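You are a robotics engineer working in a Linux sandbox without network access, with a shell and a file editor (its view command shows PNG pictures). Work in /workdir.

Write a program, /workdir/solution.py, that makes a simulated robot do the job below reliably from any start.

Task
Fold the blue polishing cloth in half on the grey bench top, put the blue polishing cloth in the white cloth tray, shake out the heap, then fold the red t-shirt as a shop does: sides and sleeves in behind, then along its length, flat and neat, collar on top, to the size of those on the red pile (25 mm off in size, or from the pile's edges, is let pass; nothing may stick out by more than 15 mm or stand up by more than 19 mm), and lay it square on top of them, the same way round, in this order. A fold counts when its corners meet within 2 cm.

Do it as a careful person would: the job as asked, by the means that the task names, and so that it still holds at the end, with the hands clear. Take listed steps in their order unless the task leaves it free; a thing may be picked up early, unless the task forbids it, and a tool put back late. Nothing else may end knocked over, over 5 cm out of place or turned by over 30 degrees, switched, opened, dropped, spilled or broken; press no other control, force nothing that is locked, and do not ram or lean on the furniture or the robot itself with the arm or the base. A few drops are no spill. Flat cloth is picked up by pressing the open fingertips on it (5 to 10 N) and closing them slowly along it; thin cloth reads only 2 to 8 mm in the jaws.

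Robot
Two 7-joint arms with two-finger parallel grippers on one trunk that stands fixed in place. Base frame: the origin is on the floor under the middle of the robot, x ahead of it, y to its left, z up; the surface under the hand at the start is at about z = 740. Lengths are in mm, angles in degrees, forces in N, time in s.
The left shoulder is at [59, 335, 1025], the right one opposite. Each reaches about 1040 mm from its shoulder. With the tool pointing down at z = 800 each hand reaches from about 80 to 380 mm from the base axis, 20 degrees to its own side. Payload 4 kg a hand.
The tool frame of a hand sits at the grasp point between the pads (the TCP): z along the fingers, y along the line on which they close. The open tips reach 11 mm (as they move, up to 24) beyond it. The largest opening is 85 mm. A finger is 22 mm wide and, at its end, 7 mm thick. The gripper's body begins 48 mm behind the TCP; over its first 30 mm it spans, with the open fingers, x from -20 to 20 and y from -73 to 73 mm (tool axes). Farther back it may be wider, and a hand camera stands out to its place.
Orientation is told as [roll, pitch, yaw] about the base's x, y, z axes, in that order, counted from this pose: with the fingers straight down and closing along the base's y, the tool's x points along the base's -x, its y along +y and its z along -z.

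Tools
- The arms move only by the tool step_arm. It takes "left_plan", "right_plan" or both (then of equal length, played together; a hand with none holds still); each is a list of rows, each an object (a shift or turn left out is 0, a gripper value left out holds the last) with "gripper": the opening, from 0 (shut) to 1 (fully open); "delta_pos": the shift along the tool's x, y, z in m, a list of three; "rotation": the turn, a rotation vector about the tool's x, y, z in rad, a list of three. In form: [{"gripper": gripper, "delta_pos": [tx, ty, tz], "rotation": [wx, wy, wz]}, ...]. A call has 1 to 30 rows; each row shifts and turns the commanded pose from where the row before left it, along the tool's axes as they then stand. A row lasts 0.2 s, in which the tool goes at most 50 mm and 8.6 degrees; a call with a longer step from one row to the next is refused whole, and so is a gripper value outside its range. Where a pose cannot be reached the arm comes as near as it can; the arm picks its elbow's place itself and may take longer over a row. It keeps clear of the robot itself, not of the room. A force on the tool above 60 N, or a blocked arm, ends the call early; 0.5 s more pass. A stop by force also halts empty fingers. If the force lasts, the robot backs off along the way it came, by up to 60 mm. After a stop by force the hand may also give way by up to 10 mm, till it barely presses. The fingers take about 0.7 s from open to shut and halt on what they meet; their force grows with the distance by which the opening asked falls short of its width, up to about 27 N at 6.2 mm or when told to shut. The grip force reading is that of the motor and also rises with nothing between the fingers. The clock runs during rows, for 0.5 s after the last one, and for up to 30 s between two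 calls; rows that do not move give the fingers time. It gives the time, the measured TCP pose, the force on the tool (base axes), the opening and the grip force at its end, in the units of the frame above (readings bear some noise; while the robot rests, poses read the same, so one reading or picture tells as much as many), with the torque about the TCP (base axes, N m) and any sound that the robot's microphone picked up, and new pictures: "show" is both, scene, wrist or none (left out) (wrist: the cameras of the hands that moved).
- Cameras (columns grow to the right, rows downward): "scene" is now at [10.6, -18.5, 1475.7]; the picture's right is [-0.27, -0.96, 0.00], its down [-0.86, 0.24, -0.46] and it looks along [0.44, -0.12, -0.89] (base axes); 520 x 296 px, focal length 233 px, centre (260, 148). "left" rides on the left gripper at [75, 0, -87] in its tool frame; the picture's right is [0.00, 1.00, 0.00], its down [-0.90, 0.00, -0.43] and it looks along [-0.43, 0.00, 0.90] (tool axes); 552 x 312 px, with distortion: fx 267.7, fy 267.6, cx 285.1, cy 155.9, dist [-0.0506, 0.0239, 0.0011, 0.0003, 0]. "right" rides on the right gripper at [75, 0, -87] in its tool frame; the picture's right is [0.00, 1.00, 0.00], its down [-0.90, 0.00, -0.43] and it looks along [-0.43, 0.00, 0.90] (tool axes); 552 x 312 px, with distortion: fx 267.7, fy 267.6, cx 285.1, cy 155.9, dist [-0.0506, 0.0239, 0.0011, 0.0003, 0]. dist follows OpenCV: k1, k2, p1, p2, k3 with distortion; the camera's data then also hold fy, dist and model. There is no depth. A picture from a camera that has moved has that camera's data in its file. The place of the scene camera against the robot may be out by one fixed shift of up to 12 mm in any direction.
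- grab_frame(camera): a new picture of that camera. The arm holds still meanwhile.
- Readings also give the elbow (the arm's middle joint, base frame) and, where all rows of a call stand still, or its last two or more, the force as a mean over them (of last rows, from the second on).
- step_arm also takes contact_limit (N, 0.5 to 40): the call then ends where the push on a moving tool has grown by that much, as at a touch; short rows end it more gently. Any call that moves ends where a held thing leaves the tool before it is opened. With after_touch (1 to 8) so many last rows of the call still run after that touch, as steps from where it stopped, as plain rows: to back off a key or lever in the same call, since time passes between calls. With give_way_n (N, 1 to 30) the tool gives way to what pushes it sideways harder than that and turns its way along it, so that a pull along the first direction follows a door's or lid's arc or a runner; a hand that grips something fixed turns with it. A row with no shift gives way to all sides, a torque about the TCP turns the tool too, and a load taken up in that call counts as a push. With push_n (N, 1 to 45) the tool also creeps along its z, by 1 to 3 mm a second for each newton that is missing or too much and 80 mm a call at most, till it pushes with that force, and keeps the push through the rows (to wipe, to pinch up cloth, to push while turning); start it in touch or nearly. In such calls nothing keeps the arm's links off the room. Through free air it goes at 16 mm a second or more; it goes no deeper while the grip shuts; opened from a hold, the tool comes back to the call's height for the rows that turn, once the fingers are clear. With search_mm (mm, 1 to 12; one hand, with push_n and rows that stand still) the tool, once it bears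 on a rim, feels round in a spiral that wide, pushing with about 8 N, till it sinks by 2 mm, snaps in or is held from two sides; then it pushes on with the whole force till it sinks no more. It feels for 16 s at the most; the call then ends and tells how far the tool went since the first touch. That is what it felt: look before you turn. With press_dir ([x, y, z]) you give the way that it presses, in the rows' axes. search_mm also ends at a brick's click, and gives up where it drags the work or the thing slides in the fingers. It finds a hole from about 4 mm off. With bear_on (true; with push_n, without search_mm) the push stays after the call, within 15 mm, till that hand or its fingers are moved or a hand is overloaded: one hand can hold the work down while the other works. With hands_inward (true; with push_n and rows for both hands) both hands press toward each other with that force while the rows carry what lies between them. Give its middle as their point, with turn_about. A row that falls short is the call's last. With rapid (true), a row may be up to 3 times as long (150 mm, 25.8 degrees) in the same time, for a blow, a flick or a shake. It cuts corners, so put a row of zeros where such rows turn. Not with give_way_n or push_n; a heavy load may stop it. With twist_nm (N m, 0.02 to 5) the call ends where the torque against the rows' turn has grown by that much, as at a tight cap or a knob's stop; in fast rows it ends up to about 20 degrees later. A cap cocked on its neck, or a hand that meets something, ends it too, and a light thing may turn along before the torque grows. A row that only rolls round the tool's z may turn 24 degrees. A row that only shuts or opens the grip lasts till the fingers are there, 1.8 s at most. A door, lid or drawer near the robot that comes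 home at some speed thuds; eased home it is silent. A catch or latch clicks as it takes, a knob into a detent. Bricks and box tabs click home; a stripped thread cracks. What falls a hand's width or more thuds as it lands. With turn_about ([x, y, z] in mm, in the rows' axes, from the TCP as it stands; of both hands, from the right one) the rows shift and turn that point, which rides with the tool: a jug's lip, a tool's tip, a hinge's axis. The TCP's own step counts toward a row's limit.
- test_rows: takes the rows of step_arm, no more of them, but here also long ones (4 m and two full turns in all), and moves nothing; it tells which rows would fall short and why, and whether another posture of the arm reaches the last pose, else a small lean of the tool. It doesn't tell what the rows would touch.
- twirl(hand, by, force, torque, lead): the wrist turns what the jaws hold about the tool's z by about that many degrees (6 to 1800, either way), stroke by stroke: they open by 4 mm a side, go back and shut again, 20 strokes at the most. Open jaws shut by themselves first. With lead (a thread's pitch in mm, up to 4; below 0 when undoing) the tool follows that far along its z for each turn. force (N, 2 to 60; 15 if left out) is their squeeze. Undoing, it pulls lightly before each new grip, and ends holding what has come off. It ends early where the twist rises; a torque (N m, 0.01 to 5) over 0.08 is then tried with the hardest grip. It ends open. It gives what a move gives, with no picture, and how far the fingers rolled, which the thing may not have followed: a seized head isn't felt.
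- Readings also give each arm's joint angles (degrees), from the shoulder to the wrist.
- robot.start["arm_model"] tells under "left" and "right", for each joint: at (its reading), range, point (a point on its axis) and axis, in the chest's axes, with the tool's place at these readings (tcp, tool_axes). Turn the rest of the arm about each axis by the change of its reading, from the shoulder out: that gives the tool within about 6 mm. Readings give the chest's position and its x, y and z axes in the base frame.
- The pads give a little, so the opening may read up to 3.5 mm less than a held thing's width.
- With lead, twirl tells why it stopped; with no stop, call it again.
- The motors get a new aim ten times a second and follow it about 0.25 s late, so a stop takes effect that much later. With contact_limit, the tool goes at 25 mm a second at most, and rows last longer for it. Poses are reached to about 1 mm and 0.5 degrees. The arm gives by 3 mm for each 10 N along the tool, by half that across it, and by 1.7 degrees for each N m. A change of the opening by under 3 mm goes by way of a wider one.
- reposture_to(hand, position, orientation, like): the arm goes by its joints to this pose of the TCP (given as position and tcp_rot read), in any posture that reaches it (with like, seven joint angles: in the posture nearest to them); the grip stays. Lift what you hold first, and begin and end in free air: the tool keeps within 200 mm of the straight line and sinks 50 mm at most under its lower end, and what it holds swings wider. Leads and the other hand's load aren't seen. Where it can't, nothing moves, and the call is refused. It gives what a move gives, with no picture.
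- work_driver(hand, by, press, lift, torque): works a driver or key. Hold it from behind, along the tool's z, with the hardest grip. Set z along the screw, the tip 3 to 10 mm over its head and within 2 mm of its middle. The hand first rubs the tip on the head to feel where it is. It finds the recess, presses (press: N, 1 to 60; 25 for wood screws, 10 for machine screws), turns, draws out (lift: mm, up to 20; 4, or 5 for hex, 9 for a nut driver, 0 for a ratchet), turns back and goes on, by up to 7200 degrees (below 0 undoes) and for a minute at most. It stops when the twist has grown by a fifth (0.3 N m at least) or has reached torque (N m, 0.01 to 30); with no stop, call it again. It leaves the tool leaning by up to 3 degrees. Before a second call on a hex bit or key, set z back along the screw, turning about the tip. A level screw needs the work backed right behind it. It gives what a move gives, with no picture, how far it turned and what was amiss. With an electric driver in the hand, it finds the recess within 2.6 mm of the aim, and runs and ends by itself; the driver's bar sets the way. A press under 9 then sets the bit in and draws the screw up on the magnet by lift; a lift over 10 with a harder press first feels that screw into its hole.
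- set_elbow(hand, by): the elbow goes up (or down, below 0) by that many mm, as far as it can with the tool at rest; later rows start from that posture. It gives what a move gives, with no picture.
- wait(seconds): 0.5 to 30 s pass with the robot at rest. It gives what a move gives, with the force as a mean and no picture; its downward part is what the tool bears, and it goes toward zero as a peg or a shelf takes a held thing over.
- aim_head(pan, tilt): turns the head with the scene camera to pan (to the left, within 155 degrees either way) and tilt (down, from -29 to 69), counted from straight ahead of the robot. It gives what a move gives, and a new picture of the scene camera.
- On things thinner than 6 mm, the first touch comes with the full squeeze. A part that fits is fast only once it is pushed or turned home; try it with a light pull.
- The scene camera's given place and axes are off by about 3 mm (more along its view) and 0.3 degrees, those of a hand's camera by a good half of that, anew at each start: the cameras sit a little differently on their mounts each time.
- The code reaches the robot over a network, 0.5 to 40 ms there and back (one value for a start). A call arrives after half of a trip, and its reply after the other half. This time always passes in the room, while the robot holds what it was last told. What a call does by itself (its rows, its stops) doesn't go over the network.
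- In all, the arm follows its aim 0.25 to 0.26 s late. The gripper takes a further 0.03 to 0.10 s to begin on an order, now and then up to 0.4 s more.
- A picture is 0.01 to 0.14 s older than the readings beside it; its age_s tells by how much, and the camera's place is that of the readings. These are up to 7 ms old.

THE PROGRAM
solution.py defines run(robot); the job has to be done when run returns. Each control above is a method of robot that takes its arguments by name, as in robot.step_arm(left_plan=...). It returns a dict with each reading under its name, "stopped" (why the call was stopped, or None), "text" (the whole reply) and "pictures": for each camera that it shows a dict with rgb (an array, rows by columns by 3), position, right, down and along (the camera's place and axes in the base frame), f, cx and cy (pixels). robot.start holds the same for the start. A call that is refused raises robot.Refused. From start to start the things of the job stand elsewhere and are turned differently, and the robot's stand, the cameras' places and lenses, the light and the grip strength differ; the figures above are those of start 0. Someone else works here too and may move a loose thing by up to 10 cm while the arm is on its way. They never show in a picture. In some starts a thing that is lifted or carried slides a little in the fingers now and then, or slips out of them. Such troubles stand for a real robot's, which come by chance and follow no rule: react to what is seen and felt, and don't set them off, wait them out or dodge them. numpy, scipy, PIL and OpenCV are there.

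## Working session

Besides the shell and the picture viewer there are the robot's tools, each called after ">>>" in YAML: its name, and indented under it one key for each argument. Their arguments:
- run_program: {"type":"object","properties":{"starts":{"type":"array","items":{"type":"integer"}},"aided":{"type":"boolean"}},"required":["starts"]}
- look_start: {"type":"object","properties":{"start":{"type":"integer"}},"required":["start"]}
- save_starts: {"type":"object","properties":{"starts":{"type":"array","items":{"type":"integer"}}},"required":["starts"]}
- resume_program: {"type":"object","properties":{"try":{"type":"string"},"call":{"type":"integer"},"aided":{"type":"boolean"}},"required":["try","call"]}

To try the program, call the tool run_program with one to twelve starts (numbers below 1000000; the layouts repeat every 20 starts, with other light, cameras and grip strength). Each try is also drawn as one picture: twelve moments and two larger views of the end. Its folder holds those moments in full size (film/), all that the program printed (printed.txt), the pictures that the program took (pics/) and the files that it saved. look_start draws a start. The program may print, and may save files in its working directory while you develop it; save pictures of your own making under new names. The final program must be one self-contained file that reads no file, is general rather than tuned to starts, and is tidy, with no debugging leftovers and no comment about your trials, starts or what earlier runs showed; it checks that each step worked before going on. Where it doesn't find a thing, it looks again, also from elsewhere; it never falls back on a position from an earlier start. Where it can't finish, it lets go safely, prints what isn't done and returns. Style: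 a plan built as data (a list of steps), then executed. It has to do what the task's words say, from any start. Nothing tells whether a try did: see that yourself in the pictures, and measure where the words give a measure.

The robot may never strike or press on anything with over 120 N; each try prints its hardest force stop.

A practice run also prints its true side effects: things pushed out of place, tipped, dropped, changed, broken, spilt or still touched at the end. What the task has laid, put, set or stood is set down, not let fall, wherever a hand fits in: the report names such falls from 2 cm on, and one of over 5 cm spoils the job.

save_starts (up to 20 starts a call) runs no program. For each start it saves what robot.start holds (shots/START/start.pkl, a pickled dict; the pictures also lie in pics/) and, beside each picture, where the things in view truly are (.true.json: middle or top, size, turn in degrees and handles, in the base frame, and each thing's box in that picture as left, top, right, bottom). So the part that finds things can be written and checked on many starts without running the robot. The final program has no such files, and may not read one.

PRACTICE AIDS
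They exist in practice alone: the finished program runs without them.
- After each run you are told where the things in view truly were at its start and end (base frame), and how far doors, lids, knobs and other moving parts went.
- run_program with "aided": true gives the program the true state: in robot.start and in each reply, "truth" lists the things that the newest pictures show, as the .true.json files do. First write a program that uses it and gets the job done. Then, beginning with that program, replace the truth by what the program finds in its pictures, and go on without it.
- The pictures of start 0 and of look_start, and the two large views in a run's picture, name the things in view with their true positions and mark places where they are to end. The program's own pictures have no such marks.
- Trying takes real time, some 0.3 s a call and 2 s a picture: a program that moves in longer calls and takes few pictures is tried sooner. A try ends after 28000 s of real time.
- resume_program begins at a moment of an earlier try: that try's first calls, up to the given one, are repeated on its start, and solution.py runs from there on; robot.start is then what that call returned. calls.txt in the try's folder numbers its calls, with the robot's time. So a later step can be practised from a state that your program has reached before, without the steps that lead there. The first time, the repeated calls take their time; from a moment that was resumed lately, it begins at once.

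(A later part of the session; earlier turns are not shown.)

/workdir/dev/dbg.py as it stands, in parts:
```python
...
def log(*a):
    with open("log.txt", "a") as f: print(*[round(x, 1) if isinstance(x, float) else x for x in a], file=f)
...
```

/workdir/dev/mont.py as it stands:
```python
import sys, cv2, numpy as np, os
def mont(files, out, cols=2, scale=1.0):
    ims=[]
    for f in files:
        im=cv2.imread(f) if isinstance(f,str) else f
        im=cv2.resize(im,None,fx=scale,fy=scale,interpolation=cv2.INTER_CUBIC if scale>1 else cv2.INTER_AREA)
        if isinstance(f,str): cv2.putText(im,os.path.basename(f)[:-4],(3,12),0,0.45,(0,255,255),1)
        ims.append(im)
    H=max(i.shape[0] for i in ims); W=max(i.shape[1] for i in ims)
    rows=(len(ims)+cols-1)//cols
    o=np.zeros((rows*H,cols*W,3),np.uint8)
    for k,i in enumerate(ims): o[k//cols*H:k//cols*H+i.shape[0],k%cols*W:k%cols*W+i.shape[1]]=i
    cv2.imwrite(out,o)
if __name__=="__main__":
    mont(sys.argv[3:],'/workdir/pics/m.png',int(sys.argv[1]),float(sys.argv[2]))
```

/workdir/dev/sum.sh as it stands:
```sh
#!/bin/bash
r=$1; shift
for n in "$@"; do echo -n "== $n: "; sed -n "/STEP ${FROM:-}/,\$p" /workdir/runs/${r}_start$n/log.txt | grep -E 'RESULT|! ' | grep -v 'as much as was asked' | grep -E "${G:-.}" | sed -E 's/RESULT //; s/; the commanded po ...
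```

>>> run_program:
  starts: [120,121,122,123,124,125,126,127,128,129,130,131]
  aided: true

```text
start 120: the program ran to its end; ended at 399 s after 145 calls; force stops 0; side effects: sl tray was pushed out of place; picture: runs/021_start120/film.png
truly, at the start (base frame, mm): blue polishing cloth middle [722.0, 288.0, 741.0], its own corners [[594.0, 419.0, 742.0], [589.0, 169.0, 741.0], [842.0, 162.0, 741.0], [846.0, 412.0, 741.0]], 100% lying open; grey bench top top [598.0, -165.0, 740.0], turned -90.0 degrees; white cloth tray top [427.0, 221.0, 744.0], turned -101.0 degrees; red t-shirt middle [462.0, -133.0, 784.0], its own corners (two of the hem, then the upper outer ends) [[368.0, -140.0, 743.0], [472.0, -114.0, 742.0], [381.0, -258.0, 752.0], [393.0, -73.0, 741.0]], the middle of its top edge [571.0, -164.0, 744.0], 12% lying open; white cloth tray middle [427.0, 221.0, 752.0], turned -101.0 degrees
truly, at the end (base frame, mm): blue polishing cloth middle [873.0, -537.0, 746.0], its own corners [[933.0, -408.0, 745.0], [932.0, -658.0, 745.0], [930.0, -660.0, 746.0], [929.0, -411.0, 747.0]], 53% lying open; grey bench top top [598.0, -165.0, 740.0], turned -90.0 degrees; white cloth tray top [874.0, -536.0, 744.0], turned -90.0 degrees; red t-shirt middle [484.0, 110.0, 755.0], its own corners (two of the hem, then the upper outer ends) [[331.0, -294.0, 767.0], [380.0, 88.0, 775.0], [633.0, 405.0, 746.0], [492.0, 122.0, 741.0]], the middle of its top edge [619.0, 331.0, 762.0], 32% lying open
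The job is done.

start 121: the program ran to its end; ended at 292 s after 128 calls; force stops 0; side effects: sl tray was pushed out of place; picture: runs/021_start121/film.png
truly, at the start (base frame, mm): blue polishing cloth middle [722.0, 288.0, 741.0], its own corners [[594.0, 419.0, 742.0], [589.0, 169.0, 741.0], [842.0, 162.0, 741.0], [846.0, 412.0, 741.0]], 100% lying open; grey bench top top [598.0, -165.0, 740.0], turned -90.0 degrees; white cloth tray top [368.0, 218.0, 744.0], turned -76.0 degrees; red t-shirt middle [462.0, -133.0, 784.0], its own corners (two of the hem, then the upper outer ends) [[368.0, -140.0, 743.0], [472.0, -114.0, 742.0], [381.0, -258.0, 752.0], [393.0, -73.0, 741.0]], the middle of its top edge [571.0, -164.0, 744.0], 12% lying open; white cloth tray middle [368.0, 218.0, 752.0], turned -76.0 degrees
truly, at the end (base frame, mm): blue polishing cloth middle [875.0, -530.0, 746.0], its own corners [[935.0, -402.0, 745.0], [936.0, -652.0, 745.0], [936.0, -650.0, 746.0], [926.0, -402.0, 747.0]], 53% lying open; grey bench top top [598.0, -165.0, 740.0], turned -90.0 degrees; white cloth tray top [877.0, -534.0, 744.0], turned -90.0 degrees; red t-shirt middle [452.0, 65.0, 759.0], its own corners (two of the hem, then the upper outer ends) [[596.0, 52.0, 742.0], [480.0, 249.0, 751.0], [538.0, 332.0, 744.0], [343.0, -309.0, 748.0]], the middle of its top edge [466.0, 24.0, 742.0], 30% lying open; folded red t-shirt middle [495.0, -524.0, 777.0], turned -77.0 degrees
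The job is done.

start 122: the program ran to its end; ended at 316 s after 133 calls; force stops 0; side effects: sl tray was pushed out of place; picture: runs/021_start122/film.png
truly, at the start (base frame, mm): blue polishing cloth middle [722.0, 288.0, 741.0], its own corners [[594.0, 419.0, 742.0], [589.0, 169.0, 741.0], [842.0, 162.0, 741.0], [846.0, 412.0, 741.0]], 100% lying open; grey bench top top [598.0, -165.0, 740.0], turned -90.0 degrees; white cloth tray top [421.0, 247.0, 744.0], turned -107.0 degrees; red t-shirt middle [477.0, -154.0, 794.0], its own corners (two of the hem, then the upper outer ends) [[560.0, -193.0, 742.0], [535.0, -175.0, 742.0], [566.0, -105.0, 766.0], [555.0, -113.0, 741.0]], the middle of its top edge [448.0, -144.0, 827.0], 10% lying open; white cloth tray middle [421.0, 247.0, 752.0], turned -107.0 degrees
truly, at the end (base frame, mm): blue polishing cloth middle [871.0, -531.0, 746.0], its own corners [[933.0, -404.0, 745.0], [930.0, -654.0, 745.0], [930.0, -652.0, 747.0], [927.0, -405.0, 747.0]], 53% lying open; grey bench top top [598.0, -165.0, 740.0], turned -90.0 degrees; white cloth tray top [877.0, -533.0, 744.0], turned -90.0 degrees; red t-shirt middle [551.0, 1.0, 755.0], its own corners (two of the hem, then the upper outer ends) [[825.0, 227.0, 743.0], [693.0, 230.0, 749.0], [443.0, -10.0, 760.0], [493.0, 39.0, 744.0]], the middle of its top edge [354.0, -256.0, 742.0], 34% lying open
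The job is done.

start 123: the program ran to its end; ended at 305 s after 136 calls; force stops 0; side effects: sl tray was pushed out of place; picture: runs/021_start123/film.png
truly, at the start (base frame, mm): blue polishing cloth middle [722.0, 288.0, 741.0], its own corners [[594.0, 419.0, 742.0], [589.0, 169.0, 741.0], [842.0, 162.0, 741.0], [846.0, 412.0, 741.0]], 100% lying open; grey bench top top [598.0, -165.0, 740.0], turned -90.0 degrees; white cloth tray top [418.0, 246.0, 744.0], turned -80.0 degrees; red t-shirt middle [462.0, -133.0, 784.0], its own corners (two of the hem, then the upper outer ends) [[368.0, -140.0, 743.0], [472.0, -114.0, 742.0], [381.0, -258.0, 752.0], [393.0, -73.0, 741.0]], the middle of its top edge [571.0, -164.0, 744.0], 12% lying open; white cloth tray middle [418.0, 246.0, 752.0], turned -80.0 degrees
truly, at the end (base frame, mm): blue polishing cloth middle [870.0, -531.0, 746.0], its own corners [[930.0, -403.0, 745.0], [931.0, -653.0, 745.0], [931.0, -651.0, 747.0], [923.0, -404.0, 747.0]], 53% lying open; grey bench top top [598.0, -165.0, 740.0], turned -90.0 degrees; white cloth tray top [874.0, -532.0, 744.0], turned -90.0 degrees; red t-shirt middle [559.0, 26.0, 752.0], its own corners (two of the hem, then the upper outer ends) [[697.0, 100.0, 773.0], [786.0, 302.0, 744.0], [778.0, 200.0, 753.0], [336.0, -293.0, 770.0]], the middle of its top edge [565.0, -84.0, 742.0], 36% lying open
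The job is done.

start 124: the program ran to its end; ended at 307 s after 131 calls; force stops 0; side effects: sl tray was pushed out of place; picture: runs/021_start124/film.png
truly, at the start (base frame, mm): blue polishing cloth middle [722.0, 288.0, 741.0], its own corners [[594.0, 419.0, 742.0], [589.0, 169.0, 741.0], [842.0, 162.0, 741.0], [846.0, 412.0, 741.0]], 100% lying open; grey bench top top [598.0, -165.0, 740.0], turned -90.0 degrees; white cloth tray top [350.0, 286.0, 744.0], turned -81.0 degrees; red t-shirt middle [462.0, -157.0, 794.0], its own corners (two of the hem, then the upper outer ends) [[380.0, -118.0, 742.0], [405.0, -136.0, 742.0], [374.0, -205.0, 766.0], [385.0, -198.0, 741.0]], the middle of its top edge [492.0, -167.0, 827.0], 10% lying open; white cloth tray middle [350.0, 286.0, 752.0], turned -81.0 degrees
truly, at the end (base frame, mm): blue polishing cloth middle [869.0, -529.0, 746.0], its own corners [[928.0, -401.0, 745.0], [930.0, -650.0, 745.0], [931.0, -648.0, 747.0], [922.0, -402.0, 747.0]], 53% lying open; grey bench top top [598.0, -165.0, 740.0], turned -90.0 degrees; white cloth tray top [871.0, -535.0, 744.0], turned -90.0 degrees; red t-shirt middle [454.0, 123.0, 755.0], its own corners (two of the hem, then the upper outer ends) [[323.0, -297.0, 758.0], [479.0, 52.0, 741.0], [663.0, 366.0, 751.0], [413.0, 140.0, 741.0]], the middle of its top edge [580.0, 312.0, 742.0], 33% lying open
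The job is done.

start 125: the program ran to its end; ended at 299 s after 131 calls; force stops 0; side effects: sl tray was pushed out of place; picture: runs/021_start125/film.png
truly, at the start (base frame, mm): blue polishing cloth middle [722.0, 288.0, 741.0], its own corners [[594.0, 419.0, 742.0], [589.0, 169.0, 741.0], [842.0, 162.0, 741.0], [846.0, 412.0, 741.0]], 100% lying open; grey bench top top [598.0, -165.0, 740.0], turned -90.0 degrees; white cloth tray top [354.0, 212.0, 744.0], turned -93.0 degrees; red t-shirt middle [462.0, -133.0, 784.0], its own corners (two of the hem, then the upper outer ends) [[368.0, -140.0, 743.0], [472.0, -114.0, 742.0], [381.0, -258.0, 752.0], [393.0, -73.0, 741.0]], the middle of its top edge [571.0, -164.0, 744.0], 12% lying open; white cloth tray middle [354.0, 212.0, 752.0], turned -93.0 degrees
truly, at the end (base frame, mm): blue polishing cloth middle [871.0, -531.0, 746.0], its own corners [[929.0, -401.0, 745.0], [935.0, -651.0, 745.0], [928.0, -654.0, 747.0], [924.0, -405.0, 747.0]], 54% lying open; grey bench top top [598.0, -165.0, 740.0], turned -90.0 degrees; white cloth tray top [873.0, -535.0, 744.0], turned -91.0 degrees; red t-shirt middle [428.0, 89.0, 757.0], its own corners (two of the hem, then the upper outer ends) [[493.0, 224.0, 764.0], [574.0, 324.0, 742.0], [596.0, 259.0, 768.0], [322.0, -288.0, 753.0]], the middle of its top edge [421.0, 43.0, 751.0], 29% lying open
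The job is done.

start 126: the program ran to its end; ended at 316 s after 136 calls; force stops 0; side effects: sl tray was pushed out of place; picture: runs/021_start126/film.png
truly, at the start (base frame, mm): blue polishing cloth middle [722.0, 288.0, 741.0], its own corners [[594.0, 419.0, 742.0], [589.0, 169.0, 741.0], [842.0, 162.0, 741.0], [846.0, 412.0, 741.0]], 100% lying open; grey bench top top [598.0, -165.0, 740.0], turned -90.0 degrees; white cloth tray top [439.0, 267.0, 744.0], turned -94.0 degrees; red t-shirt middle [478.0, -178.0, 784.0], its own corners (two of the hem, then the upper outer ends) [[572.0, -170.0, 743.0], [468.0, -196.0, 742.0], [559.0, -53.0, 752.0], [547.0, -237.0, 741.0]], the middle of its top edge [369.0, -146.0, 744.0], 12% lying open; white cloth tray middle [439.0, 267.0, 752.0], turned -94.0 degrees
truly, at the end (base frame, mm): blue polishing cloth middle [871.0, -535.0, 746.0], its own corners [[929.0, -405.0, 745.0], [934.0, -655.0, 745.0], [932.0, -656.0, 746.0], [923.0, -408.0, 747.0]], 54% lying open; grey bench top top [598.0, -165.0, 740.0], turned -90.0 degrees; white cloth tray top [874.0, -537.0, 744.0], turned -90.0 degrees; red t-shirt middle [443.0, 136.0, 754.0], its own corners (two of the hem, then the upper outer ends) [[335.0, -302.0, 748.0], [432.0, 12.0, 741.0], [564.0, 450.0, 753.0], [434.0, 154.0, 741.0]], the middle of its top edge [537.0, 363.0, 742.0], 34% lying open
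The job is done.

start 127: the program ran to its end; ended at 330 s after 140 calls; force stops 0; side effects: sl tray was pushed out of place; picture: runs/021_start127/film.png
truly, at the start (base frame, mm): blue polishing cloth middle [722.0, 288.0, 741.0], its own corners [[594.0, 419.0, 742.0], [589.0, 169.0, 741.0], [842.0, 162.0, 741.0], [846.0, 412.0, 741.0]], 100% lying open; grey bench top top [598.0, -165.0, 740.0], turned -90.0 degrees; white cloth tray top [414.0, 218.0, 744.0], turned -70.0 degrees; red t-shirt middle [478.0, -178.0, 784.0], its own corners (two of the hem, then the upper outer ends) [[572.0, -170.0, 743.0], [468.0, -196.0, 742.0], [559.0, -53.0, 752.0], [547.0, -237.0, 741.0]], the middle of its top edge [369.0, -146.0, 744.0], 12% lying open; white cloth tray middle [414.0, 218.0, 752.0], turned -70.0 degrees
truly, at the end (base frame, mm): blue polishing cloth middle [862.0, -535.0, 747.0], its own corners [[904.0, -398.0, 745.0], [924.0, -647.0, 745.0], [923.0, -661.0, 746.0], [920.0, -412.0, 745.0]], 53% lying open; grey bench top top [598.0, -165.0, 740.0], turned -90.0 degrees; white cloth tray top [873.0, -536.0, 744.0], turned -90.0 degrees; red t-shirt middle [615.0, 43.0, 755.0], its own corners (two of the hem, then the upper outer ends) [[500.0, 77.0, 742.0], [340.0, -246.0, 765.0], [702.0, 137.0, 779.0], [889.0, 211.0, 749.0]], the middle of its top edge [780.0, 226.0, 752.0], 37% lying open; folded red t-shirt middle [480.0, -545.0, 777.0], turned -111.0 degrees; folded red t-shirt middle [476.0, -537.0, 758.0], turned -114.0 degrees; shirt board middle [479.0, -542.0, 744.0], turned -112.0 degrees
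The job is done.

start 128: the program ran to its end; ended at 323 s after 138 calls; force stops 0; side effects: sl tray was pushed out of place; picture: runs/021_start128/film.png
truly, at the start (base frame, mm): blue polishing cloth middle [722.0, 288.0, 741.0], its own corners [[594.0, 419.0, 742.0], [589.0, 169.0, 741.0], [842.0, 162.0, 741.0], [846.0, 412.0, 741.0]], 100% lying open; grey bench top top [598.0, -165.0, 740.0], turned -90.0 degrees; white cloth tray top [349.0, 229.0, 744.0], turned -94.0 degrees; red t-shirt middle [477.0, -154.0, 794.0], its own corners (two of the hem, then the upper outer ends) [[560.0, -193.0, 742.0], [535.0, -175.0, 742.0], [566.0, -105.0, 766.0], [555.0, -113.0, 741.0]], the middle of its top edge [448.0, -144.0, 827.0], 10% lying open; white cloth tray middle [349.0, 229.0, 752.0], turned -94.0 degrees
truly, at the end (base frame, mm): blue polishing cloth middle [872.0, -535.0, 746.0], its own corners [[931.0, -406.0, 745.0], [934.0, -655.0, 745.0], [933.0, -655.0, 747.0], [926.0, -408.0, 747.0]], 54% lying open; grey bench top top [598.0, -165.0, 740.0], turned -90.0 degrees; white cloth tray top [876.0, -535.0, 744.0], turned -90.0 degrees; red t-shirt middle [456.0, 101.0, 753.0], its own corners (two of the hem, then the upper outer ends) [[677.0, 396.0, 751.0], [549.0, 131.0, 742.0], [329.0, -276.0, 743.0], [545.0, 341.0, 747.0]], the middle of its top edge [448.0, 25.0, 741.0], 34% lying open
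The job is done.

start 129: the program ran to its end; ended at 396 s after 144 calls; force stops 0; side effects: sl tray was pushed out of place; picture: runs/021_start129/film.png
truly, at the start (base frame, mm): blue polishing cloth middle [722.0, 288.0, 741.0], its own corners [[594.0, 419.0, 742.0], [589.0, 169.0, 741.0], [842.0, 162.0, 741.0], [846.0, 412.0, 741.0]], 100% lying open; white cloth tray top [411.0, 205.0, 744.0], turned -113.0 degrees; red t-shirt middle [462.0, -133.0, 784.0], its own corners (two of the hem, then the upper outer ends) [[368.0, -140.0, 743.0], [472.0, -114.0, 742.0], [381.0, -258.0, 752.0], [393.0, -73.0, 741.0]], the middle of its top edge [571.0, -164.0, 744.0], 12% lying open; white cloth tray middle [411.0, 205.0, 752.0], turned -113.0 degrees
truly, at the end (base frame, mm): blue polishing cloth middle [868.0, -535.0, 746.0], its own corners [[933.0, -410.0, 745.0], [925.0, -659.0, 745.0], [925.0, -658.0, 747.0], [927.0, -410.0, 747.0]], 54% lying open; grey bench top top [598.0, -165.0, 740.0], turned -90.0 degrees; white cloth tray top [871.0, -536.0, 744.0], turned -90.0 degrees; red t-shirt middle [474.0, 89.0, 753.0], its own corners (two of the hem, then the upper outer ends) [[460.0, 248.0, 764.0], [526.0, 408.0, 742.0], [635.0, 305.0, 753.0], [348.0, -293.0, 743.0]], the middle of its top edge [423.0, 53.0, 749.0], 34% lying open
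The job is done.

start 130: the program ran to its end; ended at 284 s after 121 calls; force stops 0; side effects: sl tray was pushed out of place; picture: runs/021_start130/film.png
truly, at the start (base frame, mm): blue polishing cloth middle [722.0, 288.0, 741.0], its own corners [[594.0, 419.0, 742.0], [589.0, 169.0, 741.0], [842.0, 162.0, 741.0], [846.0, 412.0, 741.0]], 100% lying open; white cloth tray top [400.0, 196.0, 744.0], turned -70.0 degrees; red t-shirt middle [462.0, -157.0, 794.0], its own corners (two of the hem, then the upper outer ends) [[380.0, -118.0, 742.0], [405.0, -136.0, 742.0], [374.0, -205.0, 766.0], [385.0, -198.0, 741.0]], the middle of its top edge [492.0, -167.0, 827.0], 10% lying open; white cloth tray middle [400.0, 196.0, 752.0], turned -70.0 degrees
truly, at the end (base frame, mm): blue polishing cloth middle [865.0, -537.0, 747.0], its own corners [[914.0, -400.0, 745.0], [925.0, -650.0, 745.0], [923.0, -666.0, 745.0], [926.0, -418.0, 745.0]], 56% lying open; grey bench top top [598.0, -165.0, 740.0], turned -90.0 degrees; red t-shirt middle [487.0, 98.0, 757.0], its own corners (two of the hem, then the upper outer ends) [[336.0, -296.0, 755.0], [542.0, -19.0, 742.0], [696.0, 333.0, 753.0], [518.0, 187.0, 785.0]], the middle of its top edge [559.0, 306.0, 744.0], 31% lying open; folded red t-shirt middle [442.0, -589.0, 777.0], turned -102.0 degrees; folded red t-shirt middle [437.0, -582.0, 758.0], turned -105.0 degrees; shirt board middle [441.0, -587.0, 744.0], turned -104.0 degrees
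The job is done.

start 131: the program ran to its end; ended at 355 s after 153 calls; force stops 0; side effects: sl tray was pushed out of place; picture: runs/021_start131/film.png
truly, at the start (base frame, mm): blue polishing cloth middle [722.0, 288.0, 741.0], its own corners [[594.0, 419.0, 742.0], [589.0, 170.0, 741.0], [842.0, 163.0, 741.0], [846.0, 412.0, 741.0]], 100% lying open; grey bench top top [598.0, -165.0, 740.0], turned -90.0 degrees; white cloth tray top [369.0, 262.0, 744.0], turned -89.0 degrees; red t-shirt middle [462.0, -132.0, 784.0], its own corners (two of the hem, then the upper outer ends) [[368.0, -140.0, 743.0], [472.0, -114.0, 742.0], [381.0, -258.0, 752.0], [393.0, -73.0, 741.0]], the middle of its top edge [571.0, -164.0, 744.0], 12% lying open; white cloth tray middle [369.0, 262.0, 752.0], turned -89.0 degrees
truly, at the end (base frame, mm): blue polishing cloth middle [874.0, -534.0, 746.0], its own corners [[923.0, -400.0, 745.0], [928.0, -650.0, 745.0], [925.0, -667.0, 745.0], [951.0, -419.0, 745.0]], 58% lying open; grey bench top top [598.0, -165.0, 740.0], turned -90.0 degrees; white cloth tray top [879.0, -534.0, 744.0], turned -90.0 degrees; red t-shirt middle [519.0, -69.0, 755.0], its own corners (two of the hem, then the upper outer ends) [[354.0, -329.0, 753.0], [581.0, -77.0, 746.0], [825.0, 174.0, 743.0], [316.0, -305.0, 753.0]], the middle of its top edge [520.0, 6.0, 766.0], 29% lying open
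Could not put the blue cloth in the tray: the left hand holds nothing.
The job is done.
```

```bash
cd /workdir; G='draw|span|FAILED' W=24 dev/sum.sh 021 $(seq 120 131) | sed 's/draw //g; s/ \[[^;]*;/;/g'; python - <<'E'
import glob,re,collections
R=collections.defaultdict(list)
for f in glob.glob('/workdir/runs/021_*/log.txt'):
    for l in open(f):
        if l.startswith('RESULT draw'):
            p=l.split(); R[p[2]].append(int(p[5]))
for k,v in R.items(): print(k,sorted(v))
E
for n in 127 130 131; do echo == $n; grep -E 'STEP|T blue|RESULT (edge|cloth|stowed|FAILED)' runs/021_start$n/log.txt | sed -n '/fold_cloth/,/draws/p' | cut -c1-80 | tr '\n' ';' | sed 's/   T blue//g; s/STEP //g'; echo; done
```

```text
== 120: arc S 723 -11;line S 732 -21;bow S 732 -32;edge S 740 -3;span 764;line h 767 -33;bow h 770 -34;edge h 776 -18;arc h 774 -23;span 764;
== 121: arc S 739 -10;line S 746 -14;bow S 746 -4;edge S 751 5;span 785;line s 678 -81;bow s 683 -54;edge s 678 -35;arc s 679 -31;span 682;
== 122: line h 687 -123;bow h 697 -119;edge h 686 -78;arc h 700 -167;span 597;bow N 738 -103;edge N 736 -8;arc N 740 -50;line N 737 -43;span 727;
== 123: line S 708 -36;bow S 715 -34;edge S 721 -6;arc S 728 -54;span 700;bow s 766 -43;edge s 784 -25;arc s 782 -38;line s 782 -39;span 747;
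== 124: bow S 731 -38;edge S 747 -16;arc S 748 -31;line S 746 -40;span 710;edge h 759 2;arc h 768 -25;line h 764 -10;bow h 766 -36;span 752;
== 125: bow S 727 -55;edge S 741 -4;arc S 745 -64;line S 750 -44;span 727;edge s 774 -28;arc s 785 -37;line s 783 -39;bow s 779 -125;span 723;
== 126: edge S 743 3;arc S 758 -30;line S 761 -39;bow S 762 -32;span 755;arc h 768 -58;line h 770 -14;bow h 777 -18;edge h 779 -10;span 788;
== 127: edge S 743 6;arc S 764 -49;line S 767 -50;bow S 766 -46;span 746;arc s 758 -33;line s 762 -15;bow s 764 -4;edge s 777 5;span 796;line H 771 -49;
== 128: arc h 679 -92;line h 676 -92;bow h 680 -42;edge h 672 -6;span 679;line S 759 -121;bow S 757 -48;edge S 768 -3;arc S 775 -13;span 769;
== 129: arc S 722 -81;line S 731 -73;bow S 740 -44;edge S 753 1;span 770;line s 781 -101;bow s 777 -111;edge s 773 -23;arc s 776 -64;span 729;
== 130: line S 738 -38;bow S 747 -28;edge S 751 -19;arc S 754 -30;span 733;bow h 750 -50;edge h 754 -33;arc h 759 -43;
== 131: FAILED stow_cloth the le;line S 730 -139;bow S 740 -75;edge S 748 -9;arc S 750 -25;span 742;bow s 693 -41;edge s 695 -17;arc s 698 -18;line s 694 -19;span 714;
line [-139, -123, -121, -101, -92, -81, -73, -50, -49, -44, -43, -40, -39, -39, -39, -38, -36, -33, -21, -19, -15, -14, -14, -10]
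bow [-125, -119, -111, -103, -75, -55, -54, -50, -48, -46, -44, -43, -42, -41, -38, -36, -34, -34, -32, -32, -28, -18, -4, -4]
edge [-78, -35, -33, -28, -25, -23, -19, -18, -17, -16, -10, -9, -8, -6, -6, -4, -3, -3, 1, 2, 3, 5, 5, 6]
arc [-167, -92, -81, -64, -64, -58, -54, -50, -49, -43, -38, -37, -33, -31, -31, -30, -30, -25, -25, -23, -18, -13, -11, -10]
== 127
fold_cloth 15;RESULT cloth True 99.6; gap [-215,7,1] [-219,7,0] c [723,289,742] top 757.0; gap [-30,17,0] [-2,16,0] c [786,170,744] top 766.0; gap [-33,16,0] [-3,16,0] c [783,172,743] top 765.0;fetch_tray 32;stow_cloth 42; gap [-10,12,-1] [-4,16,0] c [788,174,744] top 765.0;RESULT edge 2.8 2.5; gap [-16,14,0] [0,14,-1] c [479,225,747] top 766.0;check_stowed 56;RESULT stowed True -23.6;park_tray 58; gap [-16,14,0] [0,14,-1] c [862,-502,747] top 767.0; gap [-17,14,0] [0,14,-1] c [862,-535,747] top 767.0;draws 70;
== 130
fold_cloth 15;RESULT cloth True 99.2; gap [-217,9,1] [-218,8,0] c [722,288,741] top 755.0; gap [-22,19,0] [0,18,0] c [789,166,744] top 762.0;fetch_tray 30;stow_cloth 41; gap [-17,17,0] [3,16,0] c [792,165,743] top 756.0;RESULT edge 3.7 2.3; gap [-12,18,0] [3,17,0] c [483,222,747] top 766.0;check_stowed 53;RESULT stowed True -25.6;park_tray 55; gap [-12,17,0] [2,17,0] c [866,-502,747] top 762.0; gap [-12,17,0] [3,17,0] c [866,-536,747] top 762.0;draws 67;
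== 131
fold_cloth 19;RESULT cloth True 98.6; gap [-214,7,0] [-220,7,0] c [722,290,742] top 756.0; gap [-20,13,0] [1,12,-2] c [783,170,744] top 767.0;fetch_tray 36;stow_cloth 46; gap [-22,14,0] [3,12,-2] c [788,169,742] top 755.0;RESULT FAILED stow_cloth the left hand holds nothing;let_go 56;fold_cloth 58;fetch_tray 60;stow_cloth 62; gap [-21,15,0] [3,13,-2] c [795,167,742] top 755.0;RESULT edge 1.9 2.4; gap [-29,20,0] [4,18,0] c [490,221,746] top 759.0;check_stowed 75;RESULT stowed True -27.0;park_tray 77; gap [-28,20,0] [4,18,0] c [490,227,746] top 759.0; gap [-29,19,0] [4,17,0] c [874,-501,746] top 759.0; gap [-28,19,0] [3,17,0] c [874,-534,746] top 759.0;draws 91;
```

```bash
cd /workdir; cat dev/bstat.py dev/bv5.py; for n in 126 127 130 131; do echo == $n; sed -n '/STEP true_up/,/STEP fetch/p' runs/021_start$n/log.txt | grep -E 'camera|halve|pinch|T blue|!' | sed -E 's/ [0-9]+s t=[0-9.]+//' | cut -c1-210; done
```

```text
import glob,re,sys
for d in sorted(glob.glob('/workdir/runs/%s_start*'%sys.argv[1])):
    try: L=open(d+'/log.txt').read().split('\n')
    except: continue
    out=[]; gap=None; st=0
    for i,l in enumerate(L):
        if 'T blue gap' in l: gap=re.sub(r',-?\d+\]',']',l.split()[3]+l.split()[4])+' '+l.split()[-1][:3]
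        if st==0 and re.search(r'(halve|fold_cloth)/carry',l):
            j=i-1
            while 'pinch' not in L[j]: j-=1
            out+=[' '.join(f'{a},{b} o{o}' for a,b,o in re.findall(r'\[(\d+),(\d+),\d+\] F\S+ o(\S+)',L[j]))]; st=1
        elif st==1 and 'see v' in l: out+=[gap]; st=2
        elif st==2 and re.search(r'stow_cloth/carry',l):
            j=i-1
            while 'pinch' not in L[j]: j-=1
            out+=['/'.join(re.findall(r' o(\d\S+)',L[j]))]; st=3
        elif st==3 and 'see v' in l: out+=[gap]; break
    if out: print(d[14:].replace('_start',':'),' | '.join(map(str,out)))
"""sequence of blue views with the action before: bv5.py run start first count"""
import sys,re,cv2,numpy as np
from mont import mont
d=f'/workdir/runs/{sys.argv[1]}_start{sys.argv[2]}'; ims=[]; act=''; C=None; g=[]
px=lambda p:(int((538-p[1])/2-90),int((1026-p[0])/2-40))
for l in open(d+'/log.txt'):
    m=re.match(r'\[.*\] (halve|lay_by_\w+|stow_cloth|\w+)/pinch ',l)
    if m: act=m[1]
    if 'pinch/stroke' in l and ims:
        for p in re.findall(r'\| [lr] (\S+)',l): cv2.circle(ims[-1],px(eval(p)),3,(0,0,255),-1)
    if 'FAILED' in l: act+='!'
    m=re.search(r'see (v\d+_cloth)',l)
    if m:
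        im=cv2.imread(f'{d}/{m[1]}.jpg')[40:240,90:300].copy()
        if not act and ims: cv2.putText(im,last,(2,12),0,.4,(0,255,255)); ims[-1]=im; continue
        last=m[1][1:4]+' '+act.split('_')[-1]; cv2.putText(im,last,(2,12),0,.4,(0,255,255)); ims.append(im); act=''
a=int(sys.argv[3]); mont(ims[a:a+int(sys.argv[4])],'/workdir/pics/m.png',8)
== 126
STEP true_up_camera 11
RESULT camera 0.6 -0.9 721.0 288.0 100.2
[19] pinch/begin 14 | l [721,395,892] F[-0.1,0.1,-0.3] o85.2 j[-11,58,-17,42,15,82,-89] | r [713,143,880] F[-0.5,-1.0,0.2] o85.3 j[16,69,-18,38,-29,58,80]
[22] halve/pinch 4 | l [722,393,779] F[-0.7,-0.1,0.1] o32.8 j[-12,65,-17,50,17,67,-91] | r [713,178,779] F[-0.5,-0.9,0.2] o33.0 j[20,80,-19,31,-29,54,83]
[23] halve/pinch 3 | l [722,393,765] F[-0.5,-0.4,3.1] o32.8 j[-12,65,-17,51,17,66,-91] | r [715,176,766] F[0.2,-0.9,0.3] o33.0 j[20,82,-19,30,-29,54,83]
[24] pinch/press 1 | l [722,393,765] F[0.0,0.1,5.7] o32.8 j[-12,66,-17,51,17,65,-91] | r [715,176,765] F[-0.6,-0.6,2.9] o33.0 j[20,82,-19,30,-29,54,84]
[25] pinch/press 1 | l [722,393,765] F[-1.4,-0.4,9.3] o32.8 j[-12,66,-17,50,17,66,-91] | r [715,177,765] F[-1.0,-1.1,6.3] o33.3 j[19,82,-19,30,-30,54,84]
[26] pinch/stroke 7 | l [723,394,766] F[-0.3,0.8,9.0] o2.2 j[-12,66,-17,50,17,66,-91] | r [715,178,766] F[-1.7,-0.1,6.4] o2.1 j[20,82,-19,31,-29,53,84]
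   T blue gap [-218,6,1] [-218,6,0] c [722,290,742] top 756.0
[27] halve/carry 25 | l [719,273,766] F[0.2,-0.4,-0.3] o2.2 j[23,54,23,108,16,-26,-123] | r [722,56,768] F[0.9,0.6,-0.1] o2.1 j[-12,85,-61,84,-19,-12,148]
   T blue gap [5,1,-2] [-1,0,-2] c [787,168,744] top 761.0
[28] halve/release 9 | l [706,272,936] F[0.9,-0.7,-0.9] o24.5 j[17,31,13,106,25,-2,-123] | r [709,54,937] F[0.4,-0.2,-0.4] o24.1 j[-10,59,-53,88,-32,-2,138]
== 127
STEP true_up_camera 11
RESULT camera 3.2 1.3 722.2 287.2 100.1
[18] pinch/begin 11 | l [721,392,890] F[0.3,0.3,-0.2] o85.4 j[-9,58,-11,42,9,80,-87]
[20] pinch/begin 1 | l [721,392,890] F[0.2,0.0,0.6] o85.4 j[-9,58,-11,42,9,80,-87] | r [714,142,879] F[0.6,0.7,0.0] o85.2 j[15,70,-21,38,-27,58,80]
[23] halve/pinch 4 | l [721,392,777] F[0.4,0.0,0.2] o32.8 j[-10,64,-12,50,11,67,-88] | r [714,176,779] F[0.5,-0.1,0.2] o33.4 j[19,81,-21,30,-27,55,82]
[24] halve/pinch 2 | l [720,392,765] F[-0.8,0.0,2.6] o32.8 j[-10,65,-11,51,11,65,-88] | r [715,177,766] F[-0.8,0.5,0.3] o33.4 j[19,82,-21,29,-27,54,83]
[25] pinch/press 1 | l [720,392,765] F[-1.2,-0.9,6.9] o32.8 j[-10,65,-11,51,11,65,-88] | r [716,177,765] F[-0.5,1.1,4.6] o33.4 j[19,82,-21,29,-27,54,83]
[26] pinch/press 1 | l [720,392,765] F[-0.8,0.7,6.4] o32.8 j[-10,65,-11,51,11,65,-88] | r [716,177,765] F[-1.8,-0.9,4.7] o33.4 j[19,82,-21,29,-27,54,83]
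[27] pinch/press 1 | l [720,392,765] F[-1.0,1.7,8.9] o32.8 j[-10,65,-11,51,11,65,-88] | r [716,177,765] F[-1.4,-0.3,7.7] o33.4 j[19,82,-21,29,-27,54,83]
[28] pinch/stroke 7 | l [720,391,766] F[0.0,0.0,7.0] o2.0 j[-9,65,-11,51,11,65,-89] | r [717,177,766] F[1.5,2.0,5.9] o2.1 j[19,83,-21,29,-27,54,83]
   T blue gap [-215,7,1] [-219,7,0] c [723,289,742] top 757.0
[29] halve/carry 25 | l [719,272,767] F[0.0,-0.7,0.1] o1.6 j[20,54,18,108,10,-24,-115] | r [723,58,768] F[0.1,0.9,-1.5] o2.1 j[-12,85,-60,84,-16,-11,145]
   T blue gap [-30,17,0] [-2,16,0] c [786,170,744] top 766.0
[30] halve/release 9 | l [706,271,936] F[0.7,0.2,-1.0] o23.9 j[16,31,12,106,12,-2,-110] | r [709,56,937] F[0.6,0.1,0.4] o23.8 j[-10,60,-53,88,-26,-2,132]
   T blue gap [-33,16,0] [-3,16,0] c [783,172,743] top 765.0
== 130
STEP true_up_camera 11
RESULT camera -1.6 -0.2 721.3 288.0 99.5
[18] pinch/begin 11 | l [722,393,891] F[-0.4,0.1,-0.4] o85.5 j[-9,58,-10,41,8,81,-86]
[20] pinch/begin 1 | l [722,393,891] F[0.3,0.0,-0.7] o85.5 j[-9,58,-10,41,8,81,-86] | r [716,142,880] F[-0.9,-0.1,-0.4] o85.1 j[16,69,-21,38,-26,57,79]
[23] halve/pinch 4 | l [723,391,777] F[-0.4,-0.3,0.2] o32.2 j[-9,64,-10,49,10,67,-88] | r [717,177,780] F[-0.5,0.3,0.6] o33.5 j[19,81,-21,28,-26,56,81]
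[24] halve/pinch 3 | l [720,395,765] F[0.7,0.1,1.4] o33.0 j[-9,65,-10,51,10,65,-88] | r [716,176,765] F[-0.7,-0.2,1.6] o33.5 j[19,82,-22,29,-26,54,82]
[25] pinch/press 1 | l [720,395,765] F[-1.4,0.0,7.2] o33.0 j[-9,65,-10,50,10,65,-88] | r [716,176,765] F[-1.4,-1.5,6.3] o33.5 j[19,82,-22,29,-26,54,82]
[26] pinch/stroke 7 | l [721,394,766] F[-0.3,-0.4,5.8] o2.4 j[-9,64,-10,51,10,64,-88] | r [716,176,766] F[-0.6,-1.1,4.9] o1.9 j[19,82,-22,30,-26,54,83]
   T blue gap [-217,9,1] [-218,8,0] c [722,288,741] top 755.0
[27] halve/carry 25 | l [720,274,769] F[0.1,0.6,2.3] o2.4 j[19,53,18,108,11,-25,-115] | r [721,57,767] F[-0.4,0.3,-0.5] o1.9 j[-12,85,-60,84,-15,-12,143]
   T blue gap [-22,19,0] [0,18,0] c [789,166,744] top 762.0
[28] halve/release 9 | l [706,274,936] F[-0.3,-0.3,-0.8] o24.5 j[15,31,12,107,13,-2,-111] | r [709,56,934] F[0.1,1.3,-0.2] o23.7 j[-10,60,-53,89,-25,-3,131]
== 131
STEP true_up_camera 15
RESULT camera -0.2 0.3 721.0 288.0 99.5
[22] pinch/begin 11 | l [721,392,893] F[0.1,0.4,1.2] o85.3 j[1,58,20,42,-17,82,-76]
[24] pinch/begin 1 | l [721,393,892] F[0.1,0.0,0.5] o85.3 j[1,58,20,42,-17,82,-75] | r [712,143,879] F[0.8,1.1,0.0] o85.3 j[15,69,-21,39,-26,56,79]
[27] halve/pinch 4 | l [722,391,778] F[-0.3,0.4,-0.3] o32.3 j[1,64,18,50,-18,68,-74] | r [712,177,781] F[0.7,1.0,-0.2] o33.2 j[19,80,-22,33,-26,52,82]
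[28] halve/pinch 3 | l [720,394,765] F[-0.4,-0.9,2.6] o32.7 j[2,65,20,52,-20,66,-72] | r [715,176,766] F[-0.3,-0.3,2.0] o33.2 j[19,81,-22,32,-26,52,83]
[29] pinch/press 1 | l [720,394,765] F[-1.1,-0.5,6.6] o32.7 j[2,65,20,52,-20,66,-72] | r [716,177,765] F[-0.9,-1.1,5.1] o33.2 j[19,82,-22,31,-26,52,83]
[30] pinch/press 1 | l [720,394,765] F[-1.2,0.1,7.2] o32.7 j[2,65,20,52,-20,66,-72] | r [716,177,765] F[-1.2,-1.7,7.3] o33.2 j[19,82,-22,31,-26,52,83]
[31] pinch/stroke 7 | l [721,394,766] F[0.7,0.3,8.4] o2.1 j[2,65,20,52,-20,66,-73] | r [716,178,766] F[-0.9,-0.8,6.7] o2.0 j[19,82,-22,30,-26,53,83]
   T blue gap [-214,7,0] [-220,7,0] c [722,290,742] top 756.0
[32] halve/carry 25 | l [718,272,766] F[0.3,-0.5,0.8] o2.1 j[2,53,-7,107,-20,-26,-73] | r [723,56,768] F[-0.1,1.1,0.5] o2.0 j[-12,85,-60,84,-14,-12,143]
   T blue gap [-20,13,0] [1,12,-2] c [783,170,744] top 767.0
[33] halve/release 9 | l [707,275,933] F[-0.1,-0.9,1.0] o23.5 j[12,31,8,106,-30,-2,-68] | r [711,56,932] F[-1.0,-0.2,0.3] o23.4 j[-10,61,-54,88,-28,-3,135]
```

```bash
cd /workdir; for r in 017 018 019 020 021; do for d in runs/${r}_start*; do echo -n "${d##*start}: "; sed -n '/STEP fold_cloth/,$p' $d/log.txt | awk '/halve\/release/{f=1} /T blue/{g=$4" "$5} f&&/see v/{print g; exit}' | sed -E 's/,-?[0-9]+\]/]/g' | tr '\n' ' '; done; echo; done; diff src_018/f_cloth.py src/f_cloth.py | head -40; diff src_018/d_skills.py src/d_skills.py | head -20
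```

```text
72: 73: 74: 75: 76: 77: 78: 79: 80: 81: 82: 83: 
84: [4,2] [1,1] 85: [5,2] [-2,-2] 86: [2,1] [-2,-2] 87: [5,0] [0,-1] 88: [4,6] [2,-1] 89: [3,2] [-3,-2] 90: [4,5] [4,-1] 91: [4,1] [0,0] 92: [5,2] [-1,1] 93: [-34,11] [-2,13] 94: [2,2] [-2,-3] 95: [5,3] [1,0] 
100: [4,1] [-1,1] 101: [4,1] [-2,0] 102: [5,-1] [-2,-2] 103: [5,0] [0,-1] 104: [5,0] [-2,-2] 105: [6,0] [-1,-1] 106: [4,1] [0,1] 107: [4,0] [1,-1] 96: [4,-1] [0,-2] 97: [5,0] [-1,-2] 98: [2,0] [-2,-2] 99: [4,1] [0,2] 
108: [3,2] [1,1] 109: [4,1] [2,0] 110: [4,8] [-5,8] 111: [2,2] [1,2] 112: [3,2] [1,2] 113: [3,8] [3,7] 114: [4,0] [-2,0] 115: [6,-1] [3,-1] 116: [5,-2] [-4,-2] 117: [-11,11] [-2,9] 118: [-21,8] [2,9] 119: [5,0] [-1,-1] 
120: [3,1] [-2,1] 121: [4,0] [-1,0] 122: [4,1] [-3,-1] 123: [5,1] [-2,-2] 124: [3,1] [-1,0] 125: [4,1] [0,0] 126: [5,1] [-1,0] 127: [-33,16] [-3,16] 128: [4,1] [0,-1] 129: [5,0] [-3,-2] 130: [-22,19] [0,18] 131: [-20,13] [1,12] 
7c7
<               for x, y in ((490, 220), (760, 200), (820, 100), (875, -100), (875, -570))]
---
>               for x, y in ((490, 220), (760, 200), (820, 100), (875, -100), (875, -535))]
26,28c26,28
<     edge = box.local(cloth.edge)
<     return (abs(box.length - CLOTH_SIZE / 2) < 11 and abs(box.width - CLOTH_SIZE) < 12
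<             and np.ptp(edge[edge[:, 0] > 25, 1]) < CLOTH_SIZE + 10 and np.abs(box.outside(cloth.edge)).max() < 12)
---
>     edge, beyond = box.local(cloth.edge), box.outside(cloth.edge)
>     return (abs(box.length - CLOTH_SIZE / 2) < 15 and abs(box.width - CLOTH_SIZE) < 16
>             and np.ptp(edge[edge[:, 0] > 25, 1]) < CLOTH_SIZE + 15 and beyond.max() < 16 and beyond.min() > -24)
36c36,47
<         self.scoop_depths = itertools.cycle((19, 22, 17, 25))
---
>         self.scoop_depths = itertools.cycle((17.5, 20, 16, 22))
> 
>     def true_up_camera(self):
>         """Looks at the cloth with the left camera turned either way round: half the difference is its error."""
>         seen, p = [], at((min(self.cloth.centre[0], 600), self.cloth.centre[1]))
>         for azimuth in (-90, 90):
>             pictures = self.close_up("left", p, 460, azimuth)
>             seen.append(self.find_cloth(pictures))
>         shift = pictures[0].axes @ (seen[0].centre - seen[1].centre) / 2
>         log("RESULT camera", *shift[:2], *((seen[0].centre + seen[1].centre)[:2] / 2), seen[0].area / seen[1].area * 100)
>         if norm(shift) < 7 and abs(seen[0].area / seen[1].area - 1) < 0.02:
>             self.camera_shift["left"] += shift
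100c111
<             check_time()
---
>             self.mind_time()
163d173
<             self.tray_home = self.tray_home or tray
167c177
<                     leg(30, right=holding(tray, 32, 25)), leg(12, right=holding(tray, 32))]
---
>                     leg(30, right=holding(tray, 32, 25)), leg(5, right=holding(tray, 32))]
171,172c181,185
<             self.move(*legs[1:], leg(rows=3, right=holding(tray)))
<             self.expect_held(["right"])
12a13,16
>     def __init__(self, robot):
>         super().__init__(robot)
>         self.camera_shift = {camera: np.zeros(3) for camera in HANDS + ("scene",)}
> 
14c18,19
<         return [Picture(self.call("grab_frame", camera=c)["pictures"][c], self, c) for c in cameras]
---
>         return [Picture(self.call("grab_frame", camera=c)["pictures"][c], self, c, self.camera_shift[c])
>                 for c in cameras]
123c128,131
<         self.move(*legs[1:])
---
>         self.move(legs[1])
>         for h in grips:
>             self.pose[h] = (self.position(h), *self.pose[h][1:])
>         self.move(legs[2])
158c166
<         """Sets down whatever is held and takes the hands clear."""
---
```

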